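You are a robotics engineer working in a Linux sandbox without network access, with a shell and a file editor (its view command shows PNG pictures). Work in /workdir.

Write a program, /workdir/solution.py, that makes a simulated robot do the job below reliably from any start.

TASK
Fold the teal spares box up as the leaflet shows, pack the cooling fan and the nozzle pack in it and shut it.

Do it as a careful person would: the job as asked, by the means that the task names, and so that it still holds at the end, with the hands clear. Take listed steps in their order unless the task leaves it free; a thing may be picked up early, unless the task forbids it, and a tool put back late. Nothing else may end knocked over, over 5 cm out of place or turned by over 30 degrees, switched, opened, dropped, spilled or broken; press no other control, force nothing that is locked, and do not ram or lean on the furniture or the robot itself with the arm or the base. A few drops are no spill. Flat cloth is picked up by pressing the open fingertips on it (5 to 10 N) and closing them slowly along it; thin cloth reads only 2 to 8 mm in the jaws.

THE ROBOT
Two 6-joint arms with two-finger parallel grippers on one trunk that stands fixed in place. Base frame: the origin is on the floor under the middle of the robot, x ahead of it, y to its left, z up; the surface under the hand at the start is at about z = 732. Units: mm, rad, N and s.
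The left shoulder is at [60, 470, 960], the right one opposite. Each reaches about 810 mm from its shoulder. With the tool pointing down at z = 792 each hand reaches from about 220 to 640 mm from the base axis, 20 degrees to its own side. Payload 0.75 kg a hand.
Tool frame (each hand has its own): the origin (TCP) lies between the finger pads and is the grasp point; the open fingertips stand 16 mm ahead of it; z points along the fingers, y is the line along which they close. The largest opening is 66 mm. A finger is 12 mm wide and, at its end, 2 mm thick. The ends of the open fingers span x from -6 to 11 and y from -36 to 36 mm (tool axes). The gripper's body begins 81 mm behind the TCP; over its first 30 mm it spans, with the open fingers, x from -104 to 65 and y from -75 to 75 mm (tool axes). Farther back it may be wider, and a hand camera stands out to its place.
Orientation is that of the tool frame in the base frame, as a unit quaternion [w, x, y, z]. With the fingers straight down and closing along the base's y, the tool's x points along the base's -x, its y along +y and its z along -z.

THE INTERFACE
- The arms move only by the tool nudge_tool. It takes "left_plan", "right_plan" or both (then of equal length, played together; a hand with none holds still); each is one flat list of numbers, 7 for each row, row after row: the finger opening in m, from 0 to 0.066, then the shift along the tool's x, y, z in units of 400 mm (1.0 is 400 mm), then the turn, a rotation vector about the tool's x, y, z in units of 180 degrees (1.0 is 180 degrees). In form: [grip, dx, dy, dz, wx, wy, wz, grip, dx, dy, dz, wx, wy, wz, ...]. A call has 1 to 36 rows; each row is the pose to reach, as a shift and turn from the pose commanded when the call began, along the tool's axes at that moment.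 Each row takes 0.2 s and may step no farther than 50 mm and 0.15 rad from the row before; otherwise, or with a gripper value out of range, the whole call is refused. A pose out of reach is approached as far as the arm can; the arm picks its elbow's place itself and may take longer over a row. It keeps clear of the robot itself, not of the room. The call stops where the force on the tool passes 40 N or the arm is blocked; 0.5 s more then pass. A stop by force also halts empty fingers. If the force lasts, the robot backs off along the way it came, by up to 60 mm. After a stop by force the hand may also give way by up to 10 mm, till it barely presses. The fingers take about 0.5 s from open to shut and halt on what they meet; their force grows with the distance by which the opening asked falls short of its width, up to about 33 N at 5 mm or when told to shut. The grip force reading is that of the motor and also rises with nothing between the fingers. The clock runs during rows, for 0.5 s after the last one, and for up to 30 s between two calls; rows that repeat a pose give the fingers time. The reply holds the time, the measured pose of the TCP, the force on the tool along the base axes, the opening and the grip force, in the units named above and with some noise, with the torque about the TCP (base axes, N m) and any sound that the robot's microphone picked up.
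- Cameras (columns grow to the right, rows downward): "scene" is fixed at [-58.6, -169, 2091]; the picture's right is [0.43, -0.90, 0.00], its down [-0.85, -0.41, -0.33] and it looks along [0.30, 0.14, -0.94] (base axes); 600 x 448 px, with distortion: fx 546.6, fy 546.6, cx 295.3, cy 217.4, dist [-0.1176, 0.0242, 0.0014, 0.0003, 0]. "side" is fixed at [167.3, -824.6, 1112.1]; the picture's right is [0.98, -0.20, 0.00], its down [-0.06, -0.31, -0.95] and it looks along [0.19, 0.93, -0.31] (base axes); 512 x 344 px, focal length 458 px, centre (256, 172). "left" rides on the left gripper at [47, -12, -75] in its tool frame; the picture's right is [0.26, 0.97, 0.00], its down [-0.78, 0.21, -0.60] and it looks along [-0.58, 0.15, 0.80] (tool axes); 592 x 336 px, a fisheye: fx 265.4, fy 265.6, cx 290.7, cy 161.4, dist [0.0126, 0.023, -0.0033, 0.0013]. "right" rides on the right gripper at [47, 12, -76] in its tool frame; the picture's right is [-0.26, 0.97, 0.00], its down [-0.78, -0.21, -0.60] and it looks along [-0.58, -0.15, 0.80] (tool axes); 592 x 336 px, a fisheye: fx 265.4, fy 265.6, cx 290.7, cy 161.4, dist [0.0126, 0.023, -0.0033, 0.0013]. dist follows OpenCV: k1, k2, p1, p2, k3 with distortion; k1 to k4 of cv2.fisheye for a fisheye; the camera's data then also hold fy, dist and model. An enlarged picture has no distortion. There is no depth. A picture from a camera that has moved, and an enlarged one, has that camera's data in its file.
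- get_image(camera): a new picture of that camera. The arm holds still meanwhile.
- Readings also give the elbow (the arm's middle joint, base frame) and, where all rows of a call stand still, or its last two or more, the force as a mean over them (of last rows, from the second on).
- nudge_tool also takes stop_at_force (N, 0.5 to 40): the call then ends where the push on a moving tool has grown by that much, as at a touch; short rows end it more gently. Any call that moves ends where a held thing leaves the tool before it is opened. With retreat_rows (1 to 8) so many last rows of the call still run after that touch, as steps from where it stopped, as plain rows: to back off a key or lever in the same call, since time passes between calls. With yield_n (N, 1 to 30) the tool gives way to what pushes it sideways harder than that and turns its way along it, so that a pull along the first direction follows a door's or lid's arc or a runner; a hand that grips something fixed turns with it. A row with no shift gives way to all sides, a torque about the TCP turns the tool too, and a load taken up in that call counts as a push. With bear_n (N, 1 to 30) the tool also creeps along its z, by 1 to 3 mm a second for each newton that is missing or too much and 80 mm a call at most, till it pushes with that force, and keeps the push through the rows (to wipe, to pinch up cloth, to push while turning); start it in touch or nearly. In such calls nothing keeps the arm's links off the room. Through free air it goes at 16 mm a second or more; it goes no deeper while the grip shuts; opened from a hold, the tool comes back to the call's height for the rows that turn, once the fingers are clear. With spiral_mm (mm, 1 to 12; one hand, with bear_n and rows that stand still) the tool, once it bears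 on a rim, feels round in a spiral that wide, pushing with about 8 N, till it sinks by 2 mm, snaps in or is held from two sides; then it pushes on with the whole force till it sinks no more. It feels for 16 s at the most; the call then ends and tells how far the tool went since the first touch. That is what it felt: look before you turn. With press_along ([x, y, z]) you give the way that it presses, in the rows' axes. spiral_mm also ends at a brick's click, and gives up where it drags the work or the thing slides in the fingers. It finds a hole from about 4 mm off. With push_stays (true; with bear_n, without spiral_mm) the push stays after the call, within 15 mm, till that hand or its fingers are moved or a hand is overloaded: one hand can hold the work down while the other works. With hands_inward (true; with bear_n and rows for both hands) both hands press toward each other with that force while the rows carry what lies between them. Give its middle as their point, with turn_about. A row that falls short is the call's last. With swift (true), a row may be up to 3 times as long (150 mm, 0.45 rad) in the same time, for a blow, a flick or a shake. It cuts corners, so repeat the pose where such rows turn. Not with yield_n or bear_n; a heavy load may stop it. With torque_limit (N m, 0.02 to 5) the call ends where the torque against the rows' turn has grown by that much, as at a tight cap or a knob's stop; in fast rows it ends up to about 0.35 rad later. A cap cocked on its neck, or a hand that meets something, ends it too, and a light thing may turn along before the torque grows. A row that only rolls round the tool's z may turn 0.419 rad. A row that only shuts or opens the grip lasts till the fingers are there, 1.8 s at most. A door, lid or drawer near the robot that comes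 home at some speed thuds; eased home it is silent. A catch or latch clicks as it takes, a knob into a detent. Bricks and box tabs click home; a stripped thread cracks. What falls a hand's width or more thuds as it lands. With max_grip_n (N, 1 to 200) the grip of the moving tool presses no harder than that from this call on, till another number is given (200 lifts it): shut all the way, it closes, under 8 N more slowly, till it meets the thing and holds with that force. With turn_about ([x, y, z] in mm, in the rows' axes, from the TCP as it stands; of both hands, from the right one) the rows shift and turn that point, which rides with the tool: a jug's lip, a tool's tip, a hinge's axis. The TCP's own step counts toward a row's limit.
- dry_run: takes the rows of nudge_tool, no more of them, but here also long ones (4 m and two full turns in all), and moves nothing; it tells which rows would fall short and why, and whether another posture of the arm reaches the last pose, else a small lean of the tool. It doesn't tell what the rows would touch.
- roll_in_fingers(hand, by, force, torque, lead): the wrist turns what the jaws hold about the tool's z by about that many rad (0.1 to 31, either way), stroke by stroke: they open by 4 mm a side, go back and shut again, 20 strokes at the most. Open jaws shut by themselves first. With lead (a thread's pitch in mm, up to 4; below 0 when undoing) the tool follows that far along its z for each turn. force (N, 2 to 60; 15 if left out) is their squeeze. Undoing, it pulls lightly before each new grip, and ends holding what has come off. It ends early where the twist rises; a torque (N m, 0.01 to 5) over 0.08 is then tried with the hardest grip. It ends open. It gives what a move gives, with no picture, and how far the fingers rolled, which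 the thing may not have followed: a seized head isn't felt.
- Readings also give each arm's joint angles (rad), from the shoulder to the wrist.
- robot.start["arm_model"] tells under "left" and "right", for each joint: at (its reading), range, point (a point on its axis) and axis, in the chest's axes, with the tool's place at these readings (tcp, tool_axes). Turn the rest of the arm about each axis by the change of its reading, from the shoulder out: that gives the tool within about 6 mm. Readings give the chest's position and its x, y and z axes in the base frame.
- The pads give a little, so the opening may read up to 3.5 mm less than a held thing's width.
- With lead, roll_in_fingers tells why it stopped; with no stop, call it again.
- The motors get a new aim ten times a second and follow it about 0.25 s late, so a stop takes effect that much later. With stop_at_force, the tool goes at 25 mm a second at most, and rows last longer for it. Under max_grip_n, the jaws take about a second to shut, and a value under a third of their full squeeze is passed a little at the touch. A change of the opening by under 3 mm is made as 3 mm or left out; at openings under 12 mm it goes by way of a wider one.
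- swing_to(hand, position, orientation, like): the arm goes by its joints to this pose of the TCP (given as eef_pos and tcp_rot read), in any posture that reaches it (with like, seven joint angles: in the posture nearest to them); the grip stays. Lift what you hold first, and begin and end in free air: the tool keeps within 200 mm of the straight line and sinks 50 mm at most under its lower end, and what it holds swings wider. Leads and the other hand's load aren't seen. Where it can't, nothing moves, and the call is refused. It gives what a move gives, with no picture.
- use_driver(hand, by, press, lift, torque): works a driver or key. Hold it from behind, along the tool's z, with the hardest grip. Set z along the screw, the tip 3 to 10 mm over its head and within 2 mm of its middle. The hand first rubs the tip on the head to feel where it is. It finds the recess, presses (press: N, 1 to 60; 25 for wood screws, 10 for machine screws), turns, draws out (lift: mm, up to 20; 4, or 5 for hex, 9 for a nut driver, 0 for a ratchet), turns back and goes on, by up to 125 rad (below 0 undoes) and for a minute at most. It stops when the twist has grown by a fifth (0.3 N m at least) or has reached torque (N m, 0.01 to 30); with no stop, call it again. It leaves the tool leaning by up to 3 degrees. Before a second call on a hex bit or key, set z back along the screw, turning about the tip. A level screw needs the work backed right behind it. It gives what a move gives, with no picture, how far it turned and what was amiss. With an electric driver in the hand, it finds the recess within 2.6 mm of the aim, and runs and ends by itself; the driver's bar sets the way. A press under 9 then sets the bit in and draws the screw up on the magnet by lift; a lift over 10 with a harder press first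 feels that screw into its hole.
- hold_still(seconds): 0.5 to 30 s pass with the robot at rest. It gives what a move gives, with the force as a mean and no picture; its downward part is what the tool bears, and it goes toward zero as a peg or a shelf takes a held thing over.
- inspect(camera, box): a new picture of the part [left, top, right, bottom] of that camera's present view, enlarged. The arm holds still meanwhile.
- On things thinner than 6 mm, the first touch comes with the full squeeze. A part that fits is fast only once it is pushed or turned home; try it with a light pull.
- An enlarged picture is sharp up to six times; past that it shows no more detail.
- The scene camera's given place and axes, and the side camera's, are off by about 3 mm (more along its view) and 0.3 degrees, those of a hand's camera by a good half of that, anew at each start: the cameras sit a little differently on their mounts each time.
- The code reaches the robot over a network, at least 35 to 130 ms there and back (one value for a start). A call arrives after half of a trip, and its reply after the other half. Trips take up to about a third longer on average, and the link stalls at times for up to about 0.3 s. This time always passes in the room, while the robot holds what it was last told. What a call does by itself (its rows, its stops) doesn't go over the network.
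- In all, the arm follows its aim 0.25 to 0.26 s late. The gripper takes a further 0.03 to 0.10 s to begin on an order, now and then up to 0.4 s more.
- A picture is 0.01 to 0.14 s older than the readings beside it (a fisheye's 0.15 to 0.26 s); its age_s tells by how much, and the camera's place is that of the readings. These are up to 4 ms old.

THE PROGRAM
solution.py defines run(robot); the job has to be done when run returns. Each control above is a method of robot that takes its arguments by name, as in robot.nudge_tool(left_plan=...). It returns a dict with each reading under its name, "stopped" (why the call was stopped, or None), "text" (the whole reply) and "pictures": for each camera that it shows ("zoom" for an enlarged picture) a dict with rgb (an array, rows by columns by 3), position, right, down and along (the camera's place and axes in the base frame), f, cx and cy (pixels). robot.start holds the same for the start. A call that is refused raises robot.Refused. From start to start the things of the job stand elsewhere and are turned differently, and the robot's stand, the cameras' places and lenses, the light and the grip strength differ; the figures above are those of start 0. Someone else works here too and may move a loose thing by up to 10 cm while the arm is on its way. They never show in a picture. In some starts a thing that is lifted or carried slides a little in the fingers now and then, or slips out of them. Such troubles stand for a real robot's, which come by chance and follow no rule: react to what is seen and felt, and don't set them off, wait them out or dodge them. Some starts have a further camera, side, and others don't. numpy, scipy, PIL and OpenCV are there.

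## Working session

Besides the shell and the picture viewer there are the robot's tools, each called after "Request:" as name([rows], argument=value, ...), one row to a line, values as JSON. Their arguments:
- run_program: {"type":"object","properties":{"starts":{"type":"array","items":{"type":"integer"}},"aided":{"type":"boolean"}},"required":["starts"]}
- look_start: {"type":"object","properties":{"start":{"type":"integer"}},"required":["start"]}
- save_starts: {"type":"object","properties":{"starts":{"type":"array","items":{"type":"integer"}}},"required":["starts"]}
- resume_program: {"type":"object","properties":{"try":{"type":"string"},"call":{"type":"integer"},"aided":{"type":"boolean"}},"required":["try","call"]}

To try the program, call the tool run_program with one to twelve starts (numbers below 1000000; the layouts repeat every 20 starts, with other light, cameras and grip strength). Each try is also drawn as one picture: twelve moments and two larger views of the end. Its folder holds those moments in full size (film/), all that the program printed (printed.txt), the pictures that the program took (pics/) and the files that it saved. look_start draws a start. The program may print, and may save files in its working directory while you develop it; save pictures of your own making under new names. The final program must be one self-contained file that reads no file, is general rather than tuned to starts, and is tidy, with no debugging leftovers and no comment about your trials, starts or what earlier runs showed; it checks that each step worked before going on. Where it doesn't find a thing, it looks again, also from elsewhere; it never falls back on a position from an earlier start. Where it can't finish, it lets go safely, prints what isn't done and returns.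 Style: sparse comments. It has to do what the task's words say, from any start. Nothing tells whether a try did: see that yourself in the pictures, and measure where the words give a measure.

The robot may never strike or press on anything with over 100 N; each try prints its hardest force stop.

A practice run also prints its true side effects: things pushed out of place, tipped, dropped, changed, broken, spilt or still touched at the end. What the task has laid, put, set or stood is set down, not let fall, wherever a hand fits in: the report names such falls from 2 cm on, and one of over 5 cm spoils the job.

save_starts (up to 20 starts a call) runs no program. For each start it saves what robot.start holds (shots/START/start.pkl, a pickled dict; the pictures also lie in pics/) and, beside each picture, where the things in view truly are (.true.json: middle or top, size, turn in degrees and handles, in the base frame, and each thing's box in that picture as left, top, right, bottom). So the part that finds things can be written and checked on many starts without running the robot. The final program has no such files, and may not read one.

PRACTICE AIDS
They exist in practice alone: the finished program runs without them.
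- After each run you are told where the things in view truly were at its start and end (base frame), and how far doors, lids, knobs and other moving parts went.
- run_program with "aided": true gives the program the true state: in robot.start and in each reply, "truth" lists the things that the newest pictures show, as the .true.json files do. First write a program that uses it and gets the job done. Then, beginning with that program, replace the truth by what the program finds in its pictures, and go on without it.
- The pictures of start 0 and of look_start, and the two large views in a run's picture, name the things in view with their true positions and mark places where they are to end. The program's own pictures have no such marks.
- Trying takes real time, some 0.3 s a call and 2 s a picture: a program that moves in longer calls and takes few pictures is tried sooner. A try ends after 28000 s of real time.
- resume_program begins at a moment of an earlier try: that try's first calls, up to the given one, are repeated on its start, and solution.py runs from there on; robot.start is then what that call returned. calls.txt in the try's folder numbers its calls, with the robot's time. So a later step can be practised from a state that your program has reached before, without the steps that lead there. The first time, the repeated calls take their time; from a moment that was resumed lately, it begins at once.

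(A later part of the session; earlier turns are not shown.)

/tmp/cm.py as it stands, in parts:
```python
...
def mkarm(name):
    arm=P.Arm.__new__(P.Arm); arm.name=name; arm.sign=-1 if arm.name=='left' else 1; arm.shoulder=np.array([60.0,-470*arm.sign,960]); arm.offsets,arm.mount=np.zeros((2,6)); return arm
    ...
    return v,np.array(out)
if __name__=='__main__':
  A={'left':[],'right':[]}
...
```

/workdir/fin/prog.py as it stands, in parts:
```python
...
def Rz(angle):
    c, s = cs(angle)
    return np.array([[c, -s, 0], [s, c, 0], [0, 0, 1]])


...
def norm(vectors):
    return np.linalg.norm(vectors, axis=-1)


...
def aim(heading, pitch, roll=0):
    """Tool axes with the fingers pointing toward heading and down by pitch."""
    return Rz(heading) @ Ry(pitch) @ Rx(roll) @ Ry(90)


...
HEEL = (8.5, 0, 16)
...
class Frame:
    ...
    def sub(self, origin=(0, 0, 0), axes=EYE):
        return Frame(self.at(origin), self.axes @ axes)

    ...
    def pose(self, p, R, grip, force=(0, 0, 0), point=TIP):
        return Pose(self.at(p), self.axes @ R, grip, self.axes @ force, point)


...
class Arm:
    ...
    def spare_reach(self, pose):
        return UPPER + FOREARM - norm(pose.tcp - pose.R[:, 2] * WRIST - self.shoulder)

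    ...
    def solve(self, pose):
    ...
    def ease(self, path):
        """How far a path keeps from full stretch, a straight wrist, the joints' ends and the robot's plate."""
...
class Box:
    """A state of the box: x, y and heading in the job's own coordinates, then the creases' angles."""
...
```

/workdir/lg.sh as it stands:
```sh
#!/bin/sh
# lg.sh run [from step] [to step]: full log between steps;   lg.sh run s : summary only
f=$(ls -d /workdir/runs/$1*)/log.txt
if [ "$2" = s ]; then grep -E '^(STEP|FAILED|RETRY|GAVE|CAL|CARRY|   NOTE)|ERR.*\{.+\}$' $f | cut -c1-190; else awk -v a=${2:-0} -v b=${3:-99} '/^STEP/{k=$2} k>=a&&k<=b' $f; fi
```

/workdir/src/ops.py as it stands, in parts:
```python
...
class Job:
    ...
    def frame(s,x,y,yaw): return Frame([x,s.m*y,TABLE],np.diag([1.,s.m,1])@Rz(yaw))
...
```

```bash
cd /workdir; ./lg.sh 052_start0 16 16 | cut -c1-150 | grep -v LOOK | head -18; echo; ./lg.sh 052_start0 10 10 | grep -E 'drag:8' | head -12 | cut -c1-140; echo; ./lg.sh 052_start10 3 3 | grep -v -E 'clear|LOOK' | cut -c1-130 | head -34
```

```text
STEP 16 shut the lid call 436 real 788
   437 press:843 [411.8   0.9 180.6]   F* e[0,-1,-3] f[4,-3,1] w50
   439 press:846 [411.8   1.5 180.7] 1  F* e[1,-3,0] f[-1,3,21] w50
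   441 shut:1200 [411.9   1.9 180.6] 1  F e[1,-4,0] f[0,2,20] w50 B* e[1,1,-2] f[3,-1,2] w55
   442 shut:1201 [411.9   2.7 180.6] 1 bw=62 F e[1,-4,0] f[0,1,23] w50 B* e[-1,1,-1] f[0,0,-3] w55
   443 shut:1203 [412.    2.6 180.8] 1 bw=88 lid=4 F e[1,-4,0] f[1,1,21] w50 B* e[1,1,-1] f[4,4,2] w55
   444 shut:1204 [412.1   3.3 180.7] 2 bw=91 lid=52 F e[1,-4,1] f[1,-1,24] w50 B* e[0,2,-1] f[5,5,4] w58
   445 shut:1205 [412.8   3.6 180.8]  lid=50 F* e[0,-1,0] f[0,0,-2] w50 B e[-1,1,-1] f[3,4,3] w58
   447 shut:1208 [412.8   4.3 180.7]   F* e[1,-2,-2] f[3,-4,1] w50 B e[-1,1,-1] f[2,3,3] w58
   448 shut:1210 [412.1   8.7 180.8]  lid=67 flap=120 F* e[2,3,1] f[0,-3,1] w50 B* e[-1,-6,6] f[4,8,4] w55
   449 shut:1213 [412.6   8.6 181.1]  bw=86 lid=74 flap=113 nbe=92 fbe=92 F e[3,3,-1] f[-1,-2,1] w50 B* e[-1,-2,8] f[7,4,6] w55
   450 shut:1214 [412.9   8.2 180.8]  flap=91 nbe=89 fbe=90 F* e[-1,-1,0] f[-4,3,-3] w50 B e[-1,-2,6] f[5,4,4] w55
   451 shut:1215 [412.9   8.4 180.8]  bw=90 lid=71 flap=96 F e[0,-1,0] f[-3,2,-3] w50 B* e[-2,-3,15] f[6,6,15] w55
   452 press:843 [414.6   8.8 180.6]  bw=86 lid=75 flap=91 F* e[-2,-4,0] f[7,-10,5] w50 B e[-3,-1,15] f[7,11,15] w56
   456 press:846 [417.7   6.1 181.1]  wt=93 iw=86 lid=84 flap=102 F* e[-4,-7,0] f[-1,-3,21] w50 B e[-5,3,5] f[-2,2,5] w57
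   461 clear:726 [416.3  11.7 180. ]  lid=51 flap=65 F e[1,-6,-4] f[-2,0,15] w50 B* e[-1,1,-1] f[-1,1,-3] w57
   463 clear:726 [416.3  11.7 180. ]  bw=51 F* e[0,0,0] f[1,1,-2] w50
RETRY 16 1

   276 drag:861 [418.4  19.  166.7]   F* e[0,-1,0] f[5,-3,0] w20 B* e[0,1,-3] f[2,2,0] w21
LOOK 277 bring:876/drag:862 [420.3  20.4 166.9] sup 0.92 moved 0.3 cpu 0.2 {} ERR [1.9 1.4 0.2] {}
   278 drag:864 [418.5  19.  166.7]   F* e[2,-3,1] f[2,-1,9] w20 B* e[0,3,0] f[2,0,14] w21
   279 drag:866 [430.7   0.9 174.1]   F* e[5,4,0] f[5,-5,8] w20 B* e[0,0,0] f[8,0,11] w19
   280 drag:868 [431.3   0.5 174.1]   F* e[-1,1,3] f[-1,1,-2] w20 B* e[-2,0,1] f[2,0,-2] w19
   286 drag:861 [431.2   0.6 174.2]   F* e[0,-1,0] f[5,-3,1] w20 B* e[2,1,-2] f[3,2,2] w19
LOOK 287 bring:876/drag:862 [432.4   2.4 174.5] sup 0.86 moved 0.2 cpu 0.3 {} ERR [1.2 1.8 0.3] {'ns': -18, 'nfe': -14}
   288 drag:864 [431.3   0.9 174.1]   F* e[0,-3,0] f[-3,3,13] w20 B* e[0,2,0] f[-4,-3,9] w19
   289 drag:866 [426.   -4.1 177.5]   F* e[4,-1,1] f[-5,2,2] w20 B* e[1,1,-1] f[7,0,12] w19
   290 drag:868 [426.   -4.1 177.5]   F* e[-3,2,7] f[2,-1,-2] w20 B* e[0,0,1] f[1,1,-3] w19
   296 drag:861 [425.9  -4.  177.5]   F* e[0,-1,-1] f[4,-5,0] w20 B* e[0,1,-2] f[3,1,1] w19
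LOOK 297 bring:876/drag:862 [427.2  -2.3 177.9] sup 0.79 moved 0.3 cpu 0.4 {} ERR [1.2 1.7 0.4] {'ns': -18, 'nfe': -10}

STEP 3 fold up the near side call 105 real 185
   106 press:843 [403.4  23.1 160. ]   B* e[2,2,-3] f[3,5,1] w60
   108 press:846 [403.1  22.3 159.9]   B* e[1,5,-2] f[1,-5,14] w60
   110 fold_side:924 [403.   22.  159.9]   F* e[0,-4,0] f[4,0,2] w66 B e[1,5,-2] f[1,-3,12] w60
   111 fold_side:926 [403.   21.9 159.9]   F* e[1,-2,-2] f[4,-2,6] w66 B e[1,5,-2] f[0,-3,13] w60
   112 fold_side:927 [404.8  20.7 159.7]   F* e[-4,-2,-2] f[11,-3,5] w66 B e[-1,6,-2] f[-1,-1,15] w60
   113 fold_side:928 [407.1  19.  159.2]   F* e[-16,-7,-2] f[4,-3,2] w66 B e[-4,7,-2] f[-1,0,15] w59
   114 fold_side:929 [407.1  19.  159.2]   F* e[0,0,1] f[-3,2,-3] w66 B e[-4,7,-2] f[-2,-2,15] w59
   116 fold_side:931 [407.1  19.  159.2]   F* e[0,-1,-2] f[4,-4,5] w66 B e[-4,7,-2] f[-2,-2,14] w59
   117 fold_side:932 [407.1  18.9 159.2]   F* e[-1,-2,-1] f[13,-5,8] w66 B e[-4,7,-2] f[-3,-1,13] w59
   118 fold_side:933 [408.4  18.  159. ]   F* e[-2,-4,-3] f[4,-1,0] w66 B e[-4,8,-2] f[-2,-2,16] w59
   120 fold_side:935 [408.4  18.  159. ]   F* e[0,-2,1] f[-5,2,-2] w66 B e[-4,8,-2] f[-2,-1,15] w60
RETRY 3 1
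   126 press:843 [407.5  19.7 159. ]   B* e[3,2,-1] f[2,5,1] w60
   128 press:846 [407.4  19.4 159. ]   B* e[1,4,-2] f[0,-7,13] w60
   130 fold_side:924 [407.4  19.3 159. ]   F* e[-2,-2,-3] f[4,-1,2] w66 B e[1,5,-2] f[0,-5,14] w60
   131 fold_side:926 [407.4  19.2 159. ]   F* e[1,-1,-2] f[5,-4,7] w66 B e[1,5,-2] f[0,-5,14] w60
   132 fold_side:927 [410.6  16.6 158.4]   F* e[-6,-2,-1] f[12,-2,4] w66 B e[-3,6,-2] f[-1,-2,14] w60
   133 fold_side:928 [412.1  15.4 158.1]   F* e[-17,-4,-1] f[4,-1,2] w66 B e[-4,6,-2] f[-2,-1,17] w59
   134 fold_side:929 [412.1  15.4 158.1]   F* e[1,0,1] f[-4,1,-3] w66 B e[-4,6,-2] f[-2,-1,16] w59
   136 fold_side:926 [412.1  15.4 158.1]   F* e[1,-2,-2] f[6,-3,6] w66 B e[-5,6,-2] f[-2,-2,16] w59
   137 fold_side:927 [413.9  14.1 157.9]   F* e[-5,-3,-2] f[16,-6,8] w66 B e[-6,7,-2] f[-3,0,16] w59
   138 fold_side:928 [416.   12.4 157.6]  ns=26 F* e[-4,-3,-7] f[15,-4,2] w66 B e[-9,7,-2] f[-4,0,16] w59
   139 fold_side:929 [416.1  12.3 157.6]  ns=8 F* e[1,-1,-2] f[-4,2,-3] w66 B e[-9,7,-2] f[-4,0,16] w59
   141 fold_side:931 [416.1  12.4 157.6]   F* e[-1,-1,-1] f[2,-2,4] w66 B e[-8,8,-2] f[-4,0,16] w59
   142 fold_side:932 [416.   12.4 157.6]  ns=6 F* e[-2,-2,-2] f[12,-4,6] w66 B e[-8,8,-2] f[-4,-1,14] w59
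   143 fold_side:933 [416.1  12.3 157.6]  ns=137 nfe=-4 nbe=-4 F* e[2,-1,1] f[10,-2,5] w66 B e[-8,8,-2] f[-4,-1,15] w59
   145 fold_side:935 [416.1  12.3 157.5]  ns=82 nfe=-1 nbe=-1 F* e[1,-1,0] f[-4,2,-3] w66 B e[-8,8,-2] f[-4,1,16] w59
```

```bash
cd /workdir; ./lg.sh 052_start10 12 12 | grep -v -E 'clear' | cut -c1-150 | head -19; ./lg.sh 052_start2 11 11 | grep -v -E 'clear|LOOK' | cut -c1-150 | head -19
```

```text
STEP 12 fold the far wing call 377 real 679
   378 press:843 [415.    0.9 182.5]   F* e[1,-3,-2] f[5,-5,0] w60
LOOK 379 hold_floor:1117/press:844 [415.    0.2 182.4] sup 0.83 moved 0.1 cpu 0.2 {} ERR [-0.  -0.7 -0.1] {'wt': 8, 'iw': -7}
   380 press:846 [414.9   1.3 182.5]   F* e[2,-4,-2] f[-8,10,16] w60
LOOK 381 hold_floor:1117/press:847 [414.8   0.5 182.4] sup 0.84 moved 0.5 cpu 0.4 {} ERR [-0.1 -0.8 -0.1] {'wt': 8, 'iw': -7, 'nfe': 3}
   382 fold_wing:1145 [414.2   1.9 182.4]   F e[2,-4,-2] f[-6,7,18] w60 B* e[3,1,-5] f[4,0,0] w55
   383 fold_wing:1147 [414.1   2.1 182.5]   F e[2,-4,-2] f[-4,6,17] w60 B* e[1,2,-2] f[7,1,1] w55
   384 fold_wing:1148 [414.1   2.3 182.4]   F e[3,-5,-2] f[-4,6,17] w60 B* e[1,2,-2] f[6,2,2] w55
   385 take_card:1124 [414.    2.3 182.4]   F e[3,-5,-2] f[-4,5,17] w60 B* e[-1,-1,1] f[-2,0,-1] w2
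   386 fold_wing:1150 [413.7   2.4 182.2]  fw=101 F e[2,-5,-1] f[-3,6,18] w60 B* e[1,-1,-1] f[-5,-2,-3] w2
   388 fold_wing:1152 [413.2   2.4 182.1]  bw=38 fw=57 F e[3,-6,-2] f[-2,4,17] w60 B* e[0,-1,-1] f[-6,-2,-1] w30
   389 fold_wing:1153 [413.1   2.6 181.9]   F e[3,-6,-2] f[-3,5,17] w60 B* e[1,2,-2] f[7,1,1] w45
   390 fold_wing:1154 [405.   -2.  175.3]  bw=42 fw=97 F e[9,-3,-2] f[1,2,20] w60 B* e[-7,6,3] f[-11,0,-2] w34
   391 fold_wing:1155 [403.6  -2.9 174.1]  fw=99 F e[10,-3,-2] f[2,2,20] w60 B* e[-8,5,3] f[-10,-1,-2] w22
   393 fold_wing:1157 [403.   -2.7 173.7]  fw=57 F e[11,-3,-2] f[1,3,18] w60 B* e[0,2,0] f[-6,-2,-2] w58
LOOK 398 carry_out:1354 [405.4  -2.4 173.4] sup 0.81 moved 49.9 cpu 0.6 {'fw': 57} ERR [-0.2 -0.7 -0. ] {'wt': 8, 'iw': -7, 'nfe': 3}
RETRY 12 1
   399 press:843 [405.6  -1.6 173.5]   F* e[1,-1,1] f[4,-3,0] w60
LOOK 400 hold_floor:1117/press:844 [405.5  -2.4 173.4] sup 0.72 moved 0.2 cpu 0.3 {} ERR [-0.1 -0.7 -0.1] {'wt': 8, 'iw': -7, 'nfe': 3}
STEP 11 fold the near wing call 366 real 652
   367 press:843 [417.8  -1.4 183.1]   F* e[2,-4,-3] f[5,-5,0] w60
   369 press:846 [417.8  -1.4 183.1]   F* e[1,-5,0] f[-1,3,18] w60
   371 fold_wing:1145 [417.6  -1.3 183. ]   F e[1,-5,0] f[0,2,20] w60 B* e[0,2,-2] f[4,0,0] w56
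   372 fold_wing:1147 [417.5  -1.3 182.9]   F e[1,-5,0] f[0,2,18] w60 B* e[-1,1,0] f[-3,0,-2] w56
   373 fold_wing:1148 [417.5  -1.3 183. ]   F e[1,-6,0] f[-1,2,18] w60 B* e[2,1,-4] f[4,2,3] w56
   374 take_card:1124 [417.5  -1.3 183. ]   F e[1,-5,1] f[0,1,18] w60 B* e[1,0,0] f[1,0,0] w2
   375 fold_wing:1150 [417.5  -0.9 183. ]  lid=5 nw=101 F e[1,-5,1] f[-1,1,20] w60 B* e[-1,0,-1] f[6,4,5] w2
   377 fold_wing:1152 [417.5  -0.7 182.9]  nw=56 F e[1,-5,1] f[1,1,20] w60 B* e[1,1,2] f[-4,-1,-1] w30
   378 fold_wing:1153 [417.5  -0.6 182.9]  lid=0 F e[1,-5,1] f[0,2,20] w60 B* e[0,0,-4] f[3,3,3] w45
   NOTE 379 carry_out:1348/fold_wing:1154 ['stopped in row 12 (right hand): the held thing left the tool; the commanded pose is now the measured one']
   380 fold_wing:1154 [417.8  -0.7 183.1]  nw=136 F e[1,-5,0] f[0,1,23] w60 B* e[2,0,-5] f[2,-1,-1] w34
   NOTE 381 carry_out:1348/fold_wing:1155 ['stopped in row 4 (right hand): the held thing left the tool; the commanded pose is now the measured one']
   382 fold_wing:1155 [418.2  -1.1 183.3]  nw=155 F e[1,-5,0] f[3,-5,20] w60 B* e[4,0,-5] f[3,0,1] w21
   384 fold_wing:1157 [418.5  -1.1 183.4]  bw=40 nw=88 F e[0,-5,0] f[3,-5,21] w60 B* e[1,-1,0] f[-3,-2,-3] w58
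```

```bash
cd /workdir; cat > /tmp/geo.py <<'EOF'
from cm import *
from prog import *
from scipy.optimize import nnls
def dist(A,B):
    D=(A[:,None]-B[None]).reshape(-1,3); w,_=nnls(np.r_[D.T,1e4*np.ones((1,len(D)))],[0,0,0,1e4]); return norm(w@D)
def solids(arm,pose):
    arm.read_q=arm.solve(pose); arm.width=pose.grip; return arm.solids()
def gap(a,pa,b,pb):
    A,B=solids(a,pa),solids(b,pb); return min(dist(x,y) for x in A[:7] for y in B[:7])
if __name__=='__main__':
  F,B=mkarm('left'),mkarm('right')
  for place in [(412,22,169),(405,0,169),(405,-10,172)]:
    box=Box(np.r_[place,np.zeros(14)],1); face=box.frame.sub((8,-73.1,1.5),Rz(90)); res=[]
    for cu,cz,cp in [(28,22,54),(36,26,52),(44,32,50)]:
        clamp=face.pose((0,8-cu,cz),aim(90,cp),9,point=(5,5,16))
        for u,h,p,r in product((-75,-55,-35),(-90,-105,-120),(53,62,70),(0,-25,25)):
            t=box.frame.pose((u,-65.5,57),aim(h,p,r),0); e=B.ease([t])
            if e>-2: res.append((p,round(gap(F,clamp,B,t)),round(B.spare_reach(t)),(cu,cz,cp),u,h,r))
    for p in (53,62,70):
        for c in [(28,22,54),(44,32,50)]: print(place,sorted([r for r in res if r[0]==p and r[3]==c],key=lambda r:-r[1])[:3])
    t=box.frame.pose((-55,-65.5,57),aim(-95,53),0,point=HEEL); print('now',gap(F,face.pose((0,-20,22),aim(90,54),9,point=(5,5,16)),B,t),B.spare_reach(t))
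EOF
cd /tmp; python3 geo.py
```

```text
(412, 22, 169) [(53, 30, 19, (28, 22, 54), -75, -90, 0), (53, 22, 30, (28, 22, 54), -55, -90, 0), (53, 21, 18, (28, 22, 54), -75, -90, 25)]
(412, 22, 169) [(53, 49, 19, (44, 32, 50), -75, -90, 0), (53, 48, 18, (44, 32, 50), -75, -90, 25), (53, 41, 33, (44, 32, 50), -75, -105, -25)]
(412, 22, 169) [(62, 7, 15, (28, 22, 54), -55, -105, -25), (62, 0, 14, (28, 22, 54), -55, -105, 0), (62, 0, 14, (28, 22, 54), -55, -105, 25)]
(412, 22, 169) [(62, 28, 15, (44, 32, 50), -55, -105, -25), (62, 19, 14, (44, 32, 50), -55, -105, 25), (62, 17, 14, (44, 32, 50), -55, -105, 0)]
(412, 22, 169) []
(412, 22, 169) []
now 10.07102573996638 30.754174869173653
(405, 0, 169) [(53, 30, 39, (28, 22, 54), -75, -90, 0), (53, 22, 50, (28, 22, 54), -55, -90, 0), (53, 21, 39, (28, 22, 54), -75, -90, 25)]
(405, 0, 169) [(53, 49, 39, (44, 32, 50), -75, -90, 0), (53, 48, 39, (44, 32, 50), -75, -90, 25), (53, 41, 54, (44, 32, 50), -75, -105, -25)]
(405, 0, 169) [(62, 21, 26, (28, 22, 54), -75, -105, -25), (62, 19, 16, (28, 22, 54), -75, -90, -25), (62, 13, 15, (28, 22, 54), -75, -90, 0)]
(405, 0, 169) [(62, 41, 15, (44, 32, 50), -75, -90, 25), (62, 39, 26, (44, 32, 50), -75, -105, -25), (62, 38, 16, (44, 32, 50), -75, -90, -25)]
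(405, 0, 169) [(70, 1, 9, (28, 22, 54), -55, -105, -25), (70, 0, 8, (28, 22, 54), -55, -105, 0), (70, 0, 8, (28, 22, 54), -55, -105, 25)]
(405, 0, 169) [(70, 18, 9, (44, 32, 50), -55, -105, -25), (70, 17, 8, (44, 32, 50), -55, -105, 0), (70, 17, 8, (44, 32, 50), -55, -105, 25)]
now 10.07102573996637 51.70908519607269
(405, -10, 172) [(53, 30, 41, (28, 22, 54), -75, -90, 0), (53, 22, 53, (28, 22, 54), -55, -90, 0), (53, 21, 41, (28, 22, 54), -75, -90, 25)]
(405, -10, 172) [(53, 49, 41, (44, 32, 50), -75, -90, 0), (53, 48, 41, (44, 32, 50), -75, -90, 25), (53, 41, 58, (44, 32, 50), -75, -105, -25)]
(405, -10, 172) [(62, 21, 31, (28, 22, 54), -75, -105, -25), (62, 19, 19, (28, 22, 54), -75, -90, -25), (62, 13, 18, (28, 22, 54), -75, -90, 0)]
(405, -10, 172) [(62, 41, 17, (44, 32, 50), -75, -90, 25), (62, 39, 31, (44, 32, 50), -75, -105, -25), (62, 38, 19, (44, 32, 50), -75, -90, -25)]
(405, -10, 172) [(70, 1, 15, (28, 22, 54), -55, -105, -25), (70, 0, 14, (28, 22, 54), -55, -105, 0), (70, 0, 14, (28, 22, 54), -55, -105, 25)]
(405, -10, 172) [(70, 18, 15, (44, 32, 50), -55, -105, -25), (70, 17, 14, (44, 32, 50), -55, -105, 0), (70, 17, 14, (44, 32, 50), -55, -105, 25)]
now 10.07102573996634 55.38846127639306
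```

```bash
cd /workdir; ./lg.sh 052_start0 16 16 | cut -c1-150 | grep -v LOOK | sed -n '18,31p'; cat fin/dryrun.py | head -50; cat fin/reachmap.py | head -40
```

```text
RETRY 16 1
   466 press:843 [416.3  11.7 180.1]   F* e[0,-1,-2] f[3,-1,0] w50
   468 press:846 [416.3  12.2 180.1] 1  F* e[1,-2,0] f[-2,3,21] w50
   470 shut:1200 [416.2  12.6 180. ] 2  F e[1,-3,0] f[-1,2,21] w50 B* e[1,1,-2] f[3,-1,2] w57
   471 shut:1201 [416.1  13.6 180. ] 2  F e[1,-4,0] f[-1,2,21] w50 B* e[1,0,1] f[0,1,-2] w57
   472 shut:1203 [416.   12.9 180. ] 1 bw=58 lid=60 F e[1,-4,0] f[-1,1,21] w50 B* e[1,1,-1] f[3,4,2] w57
   473 shut:1204 [428.3  23.5 188.2]  bw=80 lid=56 nbe=106 fbe=105 fw=87 F e[-2,-9,0] f[1,-7,25] w50 B* e[-8,3,6] f[0,4,5] w59
   474 shut:1205 [426.8  24.7 187.6]   F* e[-1,0,1] f[0,0,-4] w50 B e[-4,0,4] f[1,2,3] w59
   476 shut:1208 [426.7  24.7 187.6]  bw=81 nbe=103 fbe=103 F* e[1,-1,-2] f[2,-3,1] w50 B e[-4,0,4] f[1,2,3] w59
   477 shut:1210 [432.8  41.4 187.4]  bw=85 lid=70 flap=129 nbe=91 fbe=91 F* e[3,4,0] f[-2,-1,1] w50 B* e[1,-9,7] f[3,4,3] w56
   478 shut:1213 [437.4  30.  187.6]  lid=76 flap=117 F e[3,3,-1] f[0,-2,2] w50 B* e[-3,1,4] f[6,5,4] w56
   479 shut:1214 [437.5  29.5 187.7]  flap=94 F* e[0,0,-1] f[-3,3,-3] w50 B e[-3,1,4] f[5,3,3] w56
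   480 shut:1215 [437.3  29.2 187.6]  bw=87 lid=88 flap=91 F e[0,0,-1] f[-2,4,-3] w50 B* e[-1,1,1] f[5,4,3] w56
   481 press:843 [437.3  29.  187.6]   F* e[0,-1,-1] f[3,-3,1] w50 B e[-1,1,1] f[5,4,3] w56
from chk import *
import json,glob
from boxm import truth_state
def start_truth(k):
    tr={}
    for f in glob.glob(f'/workdir/shots/{k}/pics/*.true.json'):
        d=json.load(open(f)); d=d if isinstance(d,list) else d.get('things',d)
        for t in d: tr[t['name']]=t
    return tr
class DryRig(P.Rig):
    time=0; calls=0; do_check=True
    def put(s,a,q,pose):
        a.read_q=q; a.read_p,a.read_R=a.tool(q); a.goal,a.goal_q=pose,q; a.order=(a.read_p,a.read_R); a.width=pose.grip
        if pose.grip<1:
            w=where(); a.width=8.5 if ('raise_back' in w or 'lock_front' in w) and a is s.job.front_arm else s.job.held if 'carry' in w else 2
            if 'lock_front' in w and a is s.job.front_arm: s.clicks+=2
    def swing(s,a,pose):
        q=a.solve(pose); tr=[(P.Pose(*a.tool(x),pose.grip,point=(0,0,0)),x) for x in np.linspace(a.goal_q,q,16)]
        if s.do_check and s.job.box is not None: check(s,{a:tr},s.job.box)
        s.put(a,q,pose); s.time+=2; s.calls+=1
    def move(s,paths,speed=100,turn=30,hold=1,**kw):
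        tr={a:s.trace(a,p) for a,p in s.sample(paths,speed,turn,hold).items()}; s.rows(tr,0)
        if s.do_check: check(s,tr,s.job.box)
        for a,L in tr.items(): s.put(a,L[-1][1],L[-1][0])
        s.time+=len(L)*0.2+0.6; s.calls+=1
    def wait(s,t): s.time+=t
class DryJob(P.Job):
    looks=0
    def __init__(s,k):
        class R: start=pickle.load(open(f'/workdir/shots/{k}/start.pkl','rb'))
        P.Rig,old=DryRig,P.Rig; super().__init__(R); P.Rig=old; s.rig.job=s; s.tr=tr=start_truth(k); pose,_=truth_state(list(tr.values()))
        m=-1 if abs(P.wrap(pose[2]))<90 else 1; s.b0=P.Box(np.r_[pose[0],m*pose[1],pose[2]%360 if m>0 else P.wrap(-pose[2])+180,np.zeros(14)],m)
        for t in s.things: t.place=np.array([*tr[t.name]['centre'][:2],732.]); t.heading=tr[t.name]['yaw']; t.find=lambda *a:True
    def prepare(s):
        s.clear(); s.box=s.b0; s.front_arm,s.lid_arm=s.rig.arms[::s.box.mirror]
        for a in s.rig.arms: s.survey(a)
    def overview(s,*a): s.looks+=1
    def look(s,*unknown):
        s.looks+=1
        E={'side':82,'ear':95,'wing':92,'flap':56}
        for n in unknown:
            if n.split()[-1] in E: s.expect({n:E[n.split()[-1]]})
            if n=='flap': s.expect({'back wall':32})
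        return 0
    def drag(s,goal): super().drag(goal); s.box=s.box.moved(goal)
    def carry(s,thing,*a): s.held=39; print('carry',thing.name,thing.place,a[0]); super().carry(thing,*a)
    def set_aside(s,thing): s.carry(thing,np.array([580,-300*s.box.mirror,732.]),(0,),(85,75,65,55),25)
class FakeShot:
    def __init__(s,*a): pass
    def view(s): pass
from dryrun import *
import itertools,multiprocessing as mp
class R2(DryRig):
    do_check=False
    def move(s,paths,speed=100,turn=30,hold=1,**kw):
        for a,p in paths.items():
            for pose in (p if 'clear' not in where() else []):
                q=a.solve(pose); hand=P.Frame(pose.tcp,pose.R).at(np.vstack(P.HAND_PARTS))
                for k,v in dict(reach=a.spare_reach(pose)/2-6,q5=q[4]-14,lim=a.joint_room(q)-4,plate=np.maximum(hand[:,0]-178,hand[:,2]-833).min()/2-9).items():
                    if v<s.least[0]: s.least=(v,k+' '+a.name[0]+' '+where().split(':')[-1])
            s.put(a,a.solve(p[-1]),p[-1])
import dryrun
dryrun.DryRig=R2; P.Shot=FakeShot
ANG=[{},{},{'far side':82},{'near side':82},{'far front ear':95},{'near front ear':95},{'far back ear':95},{'near back ear':95},{'front wall':49,'wall top':47},{'front wall':90,'wall top':90,'inner wall':90},{'back wall':42},{'near wing':92},{'far wing':92},{'flap':56,'back wall':32},{},{},{}]
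def one(a):
    k,pl=a; j=DryJob(12); j.bring=lambda *a:None; j.box=P.Box(np.r_[pl,np.zeros(14)],1)
    for A in ANG[:k]: j.expect(A)
    j.rig.least=(5,''); j.steps()[k][1](0); return j.rig.least
if __name__=='__main__':
    xs=[380,400,420,440]; ys=[-30,0,30,60,90]; hs=[150,160,170,180,190]
    with mp.Pool(2) as pool:
        for k in map(int,sys.argv[1:]):
            G=list(itertools.product(xs,ys,hs)); r=pool.map(one,[(k,g) for g in G]); V=np.array([v for v,_ in r]).reshape(len(xs),len(ys),len(hs))
            print('STEP',k,DryJob(12).steps()[k][0],' rows y',ys,' blocks x',xs,' cols h',hs)
            K=np.array([w[0] if w else ' ' for _,w in r]).reshape(V.shape); A=np.array([w.split()[1] if w else ' ' for _,w in r]).reshape(V.shape)
            for iy,y in enumerate(ys): print(f'{y:4d} '+' | '.join(''.join(f'{V[ix,iy,ih]:4.0f}{K[ix,iy,ih] if V[ix,iy,ih]<0 else " "}' for ih in range(len(hs))) for ix in range(len(xs))),flush=True)
```

```bash
cd /workdir/fin && cat p1.py
```

```text
"""Fold the teal spares box, pack the cooling fan and the nozzle pack in it, and shut it.

Lengths are in mm, forces in N, angles in degrees. The box's frame has u across the box, v toward
its lid and z up; it is mirrored where the lid lies to the left, and the arms then swap parts.
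"""
import re
from contextlib import suppress
from functools import partial
from itertools import product

import cv2
import numpy as np
from scipy.optimize import least_squares
from scipy.spatial import ConvexHull, cKDTree
from scipy.spatial.transform import Rotation

TABLE = 732.0
EYE = np.eye(3)
X, Y, Z = EYE


class Failed(Exception):
    """A move did not come off; its step may be tried again."""


class GaveUp(Exception):
    """The job cannot go on."""


# Geometry

def cs(angle):
    return np.cos(np.radians(angle)), np.sin(np.radians(angle))


def Rx(angle):
    c, s = cs(angle)
    return np.array([[1, 0, 0], [0, c, -s], [0, s, c]])


def Ry(angle):
    c, s = cs(angle)
    return np.array([[c, 0, s], [0, 1, 0], [-s, 0, c]])


def Rz(angle):
    c, s = cs(angle)
    return np.array([[c, -s, 0], [s, c, 0], [0, 0, 1]])


def rot(vector):
    return Rotation.from_rotvec(np.radians(vector)).as_matrix()


def rotvec(R):
    return np.degrees(Rotation.from_matrix(R).as_rotvec())


def atan2(y, x):
    return np.degrees(np.arctan2(y, x))


def acos(x):
    return np.degrees(np.arccos(np.clip(x, -1, 1)))


def wrap(angle):
    return (angle + 180) % 360 - 180


def norm(vectors):
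    return np.linalg.norm(vectors, axis=-1)


def unit(vectors):
    return vectors / (norm(vectors)[..., None] + 1e-9)


def block(xs, ys, zs):
    return np.array(list(product(xs, ys, zs)), float)


def aim(heading, pitch, roll=0):
    """Tool axes with the fingers pointing toward heading and down by pitch."""
    return Rz(heading) @ Ry(pitch) @ Rx(roll) @ Ry(90)


TIP = (2.5, 0, 16)
HEEL = (8.5, 0, 16)


class Pose:
    """The tool's own point at p, its axes R, its opening, and the force it is to exert."""

    def __init__(self, p, R, grip, force=(0, 0, 0), point=TIP):
        flip = np.array([1, np.sign(np.linalg.det(R)), 1])
        self.p, self.force = np.array(p, float), np.array(force, float)
        self.R, self.grip, self.point = R * flip, grip, flip * point
        self.tcp = self.p - self.R @ self.point

    def but(self, shift=(0, 0, 0), grip=None, force=(0, 0, 0)):
        return Pose(self.p + shift, self.R, self.grip if grip is None else grip, force, self.point)

    def toward(self, other, share):
        def mix(a, b):
            return a + (b - a) * share
        return Pose(mix(self.p, other.p), self.R @ rot(rotvec(self.R.T @ other.R) * share),
                    mix(self.grip, other.grip), mix(self.force, other.force), mix(self.point, other.point))


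class Frame:
    def __init__(self, origin, axes):
        self.origin, self.axes = np.array(origin, float), axes

    def at(self, points):
        return self.origin + np.asarray(points) @ self.axes.T

    def local(self, points):
        return (points - self.origin) @ self.axes

    def sub(self, origin=(0, 0, 0), axes=EYE):
        return Frame(self.at(origin), self.axes @ axes)

    def about(self, centre, axes):
        return self.sub(centre, axes).sub(-np.array(centre))

    def pose(self, p, R, grip, force=(0, 0, 0), point=TIP):
        return Pose(self.at(p), self.axes @ R, grip, self.axes @ force, point)


# The arms

UPPER, UPPER_BEND, FOREARM, WRIST = 305.85, 11.227, 300.0, 199.7
LIMITS = np.array([[-175, -104, 2, -175, -105, -175], [175, 70, 178, 175, 126, 175]])
FRICTION = np.array([0.13, 1.2, 0.36, 0.1, 0.12, 0.2])
STIFFNESS = np.array([2970, 7330, 4010, 436, 908, 175])  # N mm per degree
PLATE_FRONT, PLATE_TOP = 178, 833
HAND_PARTS = [block((-25, 25), (-75, 75), (-81, -104)),
              block((20, 65), (-25, 25), (-74, -105)),
              block((-108, -25), (-24, 24), (-98, -140)),
              block((-32, 32), (-32, 32), (-104, -225))]


def fingers(opening):
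    inner = opening / 2
    finger = np.r_[block((-3, 8), (inner, inner + 3), (16,)), block((-24, 26), (inner, inner + 26), (-45, -81))]
    return [finger, finger * (1, -1, 1)]


class Arm:
    def __init__(self, name, reply):
        self.name = name
        self.sign = -1 if name == 'left' else 1
        self.shoulder = np.array([60.0, -470 * self.sign, 960])
        self.offsets, self.mount, self.heading, self.lift = np.zeros((4, 6))
        self.read(reply)
        self.order = self.read_p, self.read_R
        self.settle(66)

    def read(self, reply):
        if self.name + '_eef_pos' in reply:
            self.read_q = np.degrees(reply[self.name + '_joint angles'])[[0, 1, 3, 4, 5, 6]]
            self.read_p = np.array(reply[self.name + '_eef_pos'])
            self.read_R = Rotation.from_quat(np.roll(reply[self.name + '_tcp_rot'], -1)).as_matrix()
            self.width = reply[self.name + '_width']

    @property
    def q(self):
        return self.read_q + self.offsets

    @property
    def tip(self):
        return Frame(*self.tool(self.q)).at(TIP)

    @property
    def miss(self):
        return Frame(*self.tool(self.q)).at(self.goal.point) - self.goal.p

    def trim(self):
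        """Allow from now on for what the last move, through free air, fell short by."""
        self.lift = self.lift + self.goal_q - self.q

    def settle(self, grip):
        """Take the measured pose as the one that the next move starts from."""
        self.goal_q, self.goal = self.q, Pose(self.tip, self.tool(self.q)[1], grip)

    def links(self, q):
        base = Rz(self.sign * q[0])
        elbow = self.shoulder + base @ Ry(q[1] + UPPER_BEND) @ Z * UPPER
        forearm = base @ Ry(q[1] + q[2] - 90)
        wrist = elbow + forearm[:, 0] * FOREARM
        R = forearm @ Rx(self.sign * q[3]) @ Ry(q[4]) @ Rx(self.sign * q[5]) @ Ry(90)
        return base, elbow, forearm, wrist, R

    def tool(self, q):
        *_, wrist, R = self.links(q)
        return wrist + R[:, 2] * WRIST, R

    def spare_reach(self, pose):
        return UPPER + FOREARM - norm(pose.tcp - pose.R[:, 2] * WRIST - self.shoulder)

    def in_reach(self, pose):
        """The pose, drawn toward the shoulder if it lies beyond full stretch."""
        return pose.but(unit(self.shoulder - pose.tcp + pose.R[:, 2] * WRIST) * max(3 - self.spare_reach(pose), 0))

    def solve(self, pose):
        w = pose.tcp - pose.R[:, 2] * WRIST - self.shoulder
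        span, heading = norm(w), atan2(w[1], w[0])
        q1 = acos(w[2] / span) - acos((UPPER**2 + span**2 - FOREARM**2) / (2 * UPPER * span)) - UPPER_BEND
        q2 = 180 - acos((UPPER**2 + FOREARM**2 - span**2) / (2 * UPPER * FOREARM)) + UPPER_BEND
        M = (Rz(heading) @ Ry(q1 + q2 - 90)).T @ pose.R @ Ry(-90)
        return np.array([self.sign * heading, q1, q2, self.sign * atan2(M[1, 0], -M[2, 0]),
                         acos(M[0, 0]), self.sign * atan2(M[0, 1], M[0, 2])])

    def joint_room(self, q):
        return min((q - self.offsets - LIMITS[0]).min(), (LIMITS[1] - q + self.offsets).min())

    def sag(self, q):
        """How far the joints sink under the arm's own weight."""
        base, elbow, _, wrist, R = self.links(q)
        mass = np.array([0.8, 1.1, 1.1])
        out = np.array([self.shoulder + (elbow - self.shoulder) * 0.68, elbow + (wrist - elbow) * 0.55,
                        wrist + R[:, 2] * 80]) @ base[:, 0]
        return np.array([0, 1.324e-3 * mass @ (out - self.shoulder @ base[:, 0]),
                         0.687e-3 * mass[1:] @ (out[1:] - elbow @ base[:, 0]), 0, 0, 0])

    def give(self, q, pose):
        """How far the joints must be asked beyond q to exert the pose's force."""
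        base, elbow, forearm, wrist, R = self.links(q)
        axes = [self.sign * Z, base[:, 1], base[:, 1], self.sign * forearm[:, 0],
                (forearm @ Rx(self.sign * q[3]))[:, 1], self.sign * R[:, 2]]
        levers = pose.p - np.array([self.shoulder, self.shoulder, elbow, wrist, wrist, wrist])
        return np.cross(axes, levers) @ pose.force / STIFFNESS

    def ease(self, path):
        """How far a path keeps from full stretch, a straight wrist, the joints' ends and the robot's plate."""
        between = [a.toward(b, share) for a, b in zip(path, path[1:]) if np.abs(a.R - b.R).max() > 0.2
                   for share in (0.25, 0.5, 0.75)]
        least = 5
        for pose in path + between:
            q, hand = self.solve(pose), Frame(pose.tcp, pose.R).at(np.vstack(HAND_PARTS))
            plate = np.maximum(hand[:, 0] - PLATE_FRONT, hand[:, 2] - PLATE_TOP).min()
            least = min(least, self.spare_reach(pose) / 2 - 6, q[4] - 14, self.joint_room(q) - 4, plate / 2 - 9)
        return least

    def choose(self, path, *options):
        """The easiest of the paths that the options give; each option's first value is preferred."""
        def merit(choice):
            return self.ease(path(*choice)) - 0.04 * sum(abs(c - o[0]) for c, o in zip(choice, options))
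        return max(product(*options), key=merit)

    def solids(self):
        base, elbow, forearm, wrist, R = self.links(self.q)
        upper = Frame(self.shoulder, base @ Ry(self.q[1] + UPPER_BEND))
        return [Frame(*self.tool(self.q)).at(part) for part in fingers(self.width) + HAND_PARTS] + [
            Frame(elbow, forearm).at(block((-30, FOREARM + 25), (-36, 36), (-30, 30))),
            upper.at(block((-60, 40), (-45, 45), (-40, UPPER + 30)))]


class Rig:
    """Plays paths of poses, allowing for the joints' offsets, sag, friction and give."""

    def __init__(self, robot):
        self.robot = robot
        self.arms = [Arm(name, robot.start) for name in ('left', 'right')]
        self.clicks = 0

    def call(self, control, **arguments):
        try:
            reply = getattr(self.robot, control)(**arguments)
        except self.robot.Refused as refusal:
            raise Failed(f'{control} was refused: {refusal}') from None
        for arm in self.arms:
            arm.read(reply)
        self.clicks += ' '.join(re.findall(r'heard:.*', reply['text'])).count('click')
        return reply

    def wait(self, seconds):
        self.call('hold_still', seconds=seconds)

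    def swing(self, arm, pose):
        q = arm.solve(pose) - arm.offsets
        p, R = arm.tool(q)
        self.call('swing_to', hand=arm.name, position=p.tolist(), like=np.radians(np.insert(q, 2, 0)).tolist(),
                  orientation=np.roll(Rotation.from_matrix(R).as_quat(), 1).tolist())
        arm.settle(arm.goal.grip)
        arm.order, arm.lift = (p, R), np.zeros(6)

    @staticmethod
    def sample(paths, speed, turn, hold):
        """Each arm's poses, one for every row."""
        count = max(map(len, paths.values()))
        paths = {arm: [arm.goal, *path] + [path[-1]] * (count - len(path)) for arm, path in paths.items()}
        times = [max(max(norm(b.tcp - a.tcp + (b.R - a.R) @ TIP) / speed, norm(rotvec(a.R.T @ b.R)) / turn,
                         abs(b.grip - a.grip) / 100, norm(b.force - a.force) / 25, 1e-3)
                     for a, b in (path[k:k + 2] for path in paths.values())) for k in range(count)]
        ends = np.r_[0, np.cumsum(times)]
        rows = int(np.ceil(ends[-1] / 0.2))
        places = np.interp(np.arange(1, rows + hold + 1) / rows * ends[-1], ends, range(count + 1))
        legs = np.minimum(places.astype(int), count - 1)
        return {arm: [path[k].toward(path[k + 1], place - k) for k, place in zip(legs, places)]
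                for arm, path in paths.items()}

    @staticmethod
    def trace(arm, poses):
        """For each pose: itself, its joint angles, the joints' way of travel and the angles to ask for."""
        heading, last, steps = arm.heading, arm.q + arm.give(arm.goal_q, arm.goal), []
        for pose in poses:
            q = arm.solve(pose)
            if arm.spare_reach(pose) < 0.5 or arm.joint_room(q) < 1:
                raise Failed(f'the {arm.name} hand cannot reach {pose.p.round()}')
            wanted = q + arm.give(q, pose)
            moving = np.abs(wanted - last) > 0.07
            heading, last = np.where(moving, np.sign(wanted - last), heading), np.where(moving, wanted, last)
            steps.append((pose, q, heading, wanted - arm.offsets - arm.sag(q) + FRICTION * heading))
        return steps

    @staticmethod
    def rows(traces, first):
        """As many rows as one call takes, from a step on, and the step that each row belongs to."""
        rows, last, owners = {arm: [] for arm in traces}, {arm: arm.order for arm in traces}, []
        for k in range(first, min(map(len, traces.values()))):
            ends = {arm: arm.tool(steps[k][3] + arm.lift) for arm, steps in traces.items()}
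            moves = {arm: (p - last[arm][0], rotvec(last[arm][1].T @ R)) for arm, (p, R) in ends.items()}
            parts = 1 + int(max(max(norm(shift) / 48, norm(turn) / 8.3) for shift, turn in moves.values()))
            if owners and len(owners) + parts > 36:
                break
            for (arm, (shift, turn)), share in product(moves.items(), np.arange(1, parts + 1) / parts):
                (p, R), origin = last[arm], Frame(*arm.order)
                rows[arm] += [np.clip(traces[arm][k][0].grip, 0, 66) / 1000, *origin.local(p + shift * share) / 400,
                              *rotvec(origin.axes.T @ R @ rot(turn * share)) / 180]
            last, owners = ends, owners + [k] * parts
        return rows, last, owners

    def move(self, paths, speed=100, turn=30, hold=1, **options):
        traces = {arm: self.trace(arm, poses) for arm, poses in self.sample(paths, speed, turn, hold).items()}
        count, done = min(map(len, traces.values())), 0
        for _ in range(count + 3):
            rows, orders, owners = self.rows(traces, done)
            plans = {arm.name + '_plan': [float(x) for x in row] for arm, row in rows.items()}
            reply = self.call('nudge_tool', **plans, **options)
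            for arm, steps in traces.items():
                arm.order, (arm.goal, arm.goal_q, arm.heading, _) = orders[arm], steps[owners[-1]]
            done, stop = owners[-1] + 1, reply['stopped']
            if stop:
                # After a stop the motors hold the measured pose and bear the arms' weight by themselves.
                for arm in self.arms:
                    arm.order, arm.lift = (arm.read_p, arm.read_R), arm.sag(arm.q)
                row = re.search(r'row (\d+).*left the tool', stop)
                if not row:
                    self.abort(stop)
                done = min(owners[min(int(row[1]), len(owners)) - 1] + 1, count - 1)
                for arm in self.arms:
                    traces.setdefault(arm, self.trace(arm, [arm.goal]) * count)
            elif 'out of reach' in reply['text']:
                for arm in traces:
                    if f'{arm.name} hand out of reach' in reply['text']:
                        arm.order = arm.tool(arm.read_q - arm.sag(arm.q) + arm.lift)
                self.abort('a pose was out of reach')
            if done == count:
                return
        self.abort('a move kept stopping')

    def abort(self, why):
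        for arm in self.arms:
            arm.settle(arm.goal.grip)
        raise Failed(why)

    def go(self, arm, *path, **options):
        self.move({arm: path}, **options)
```

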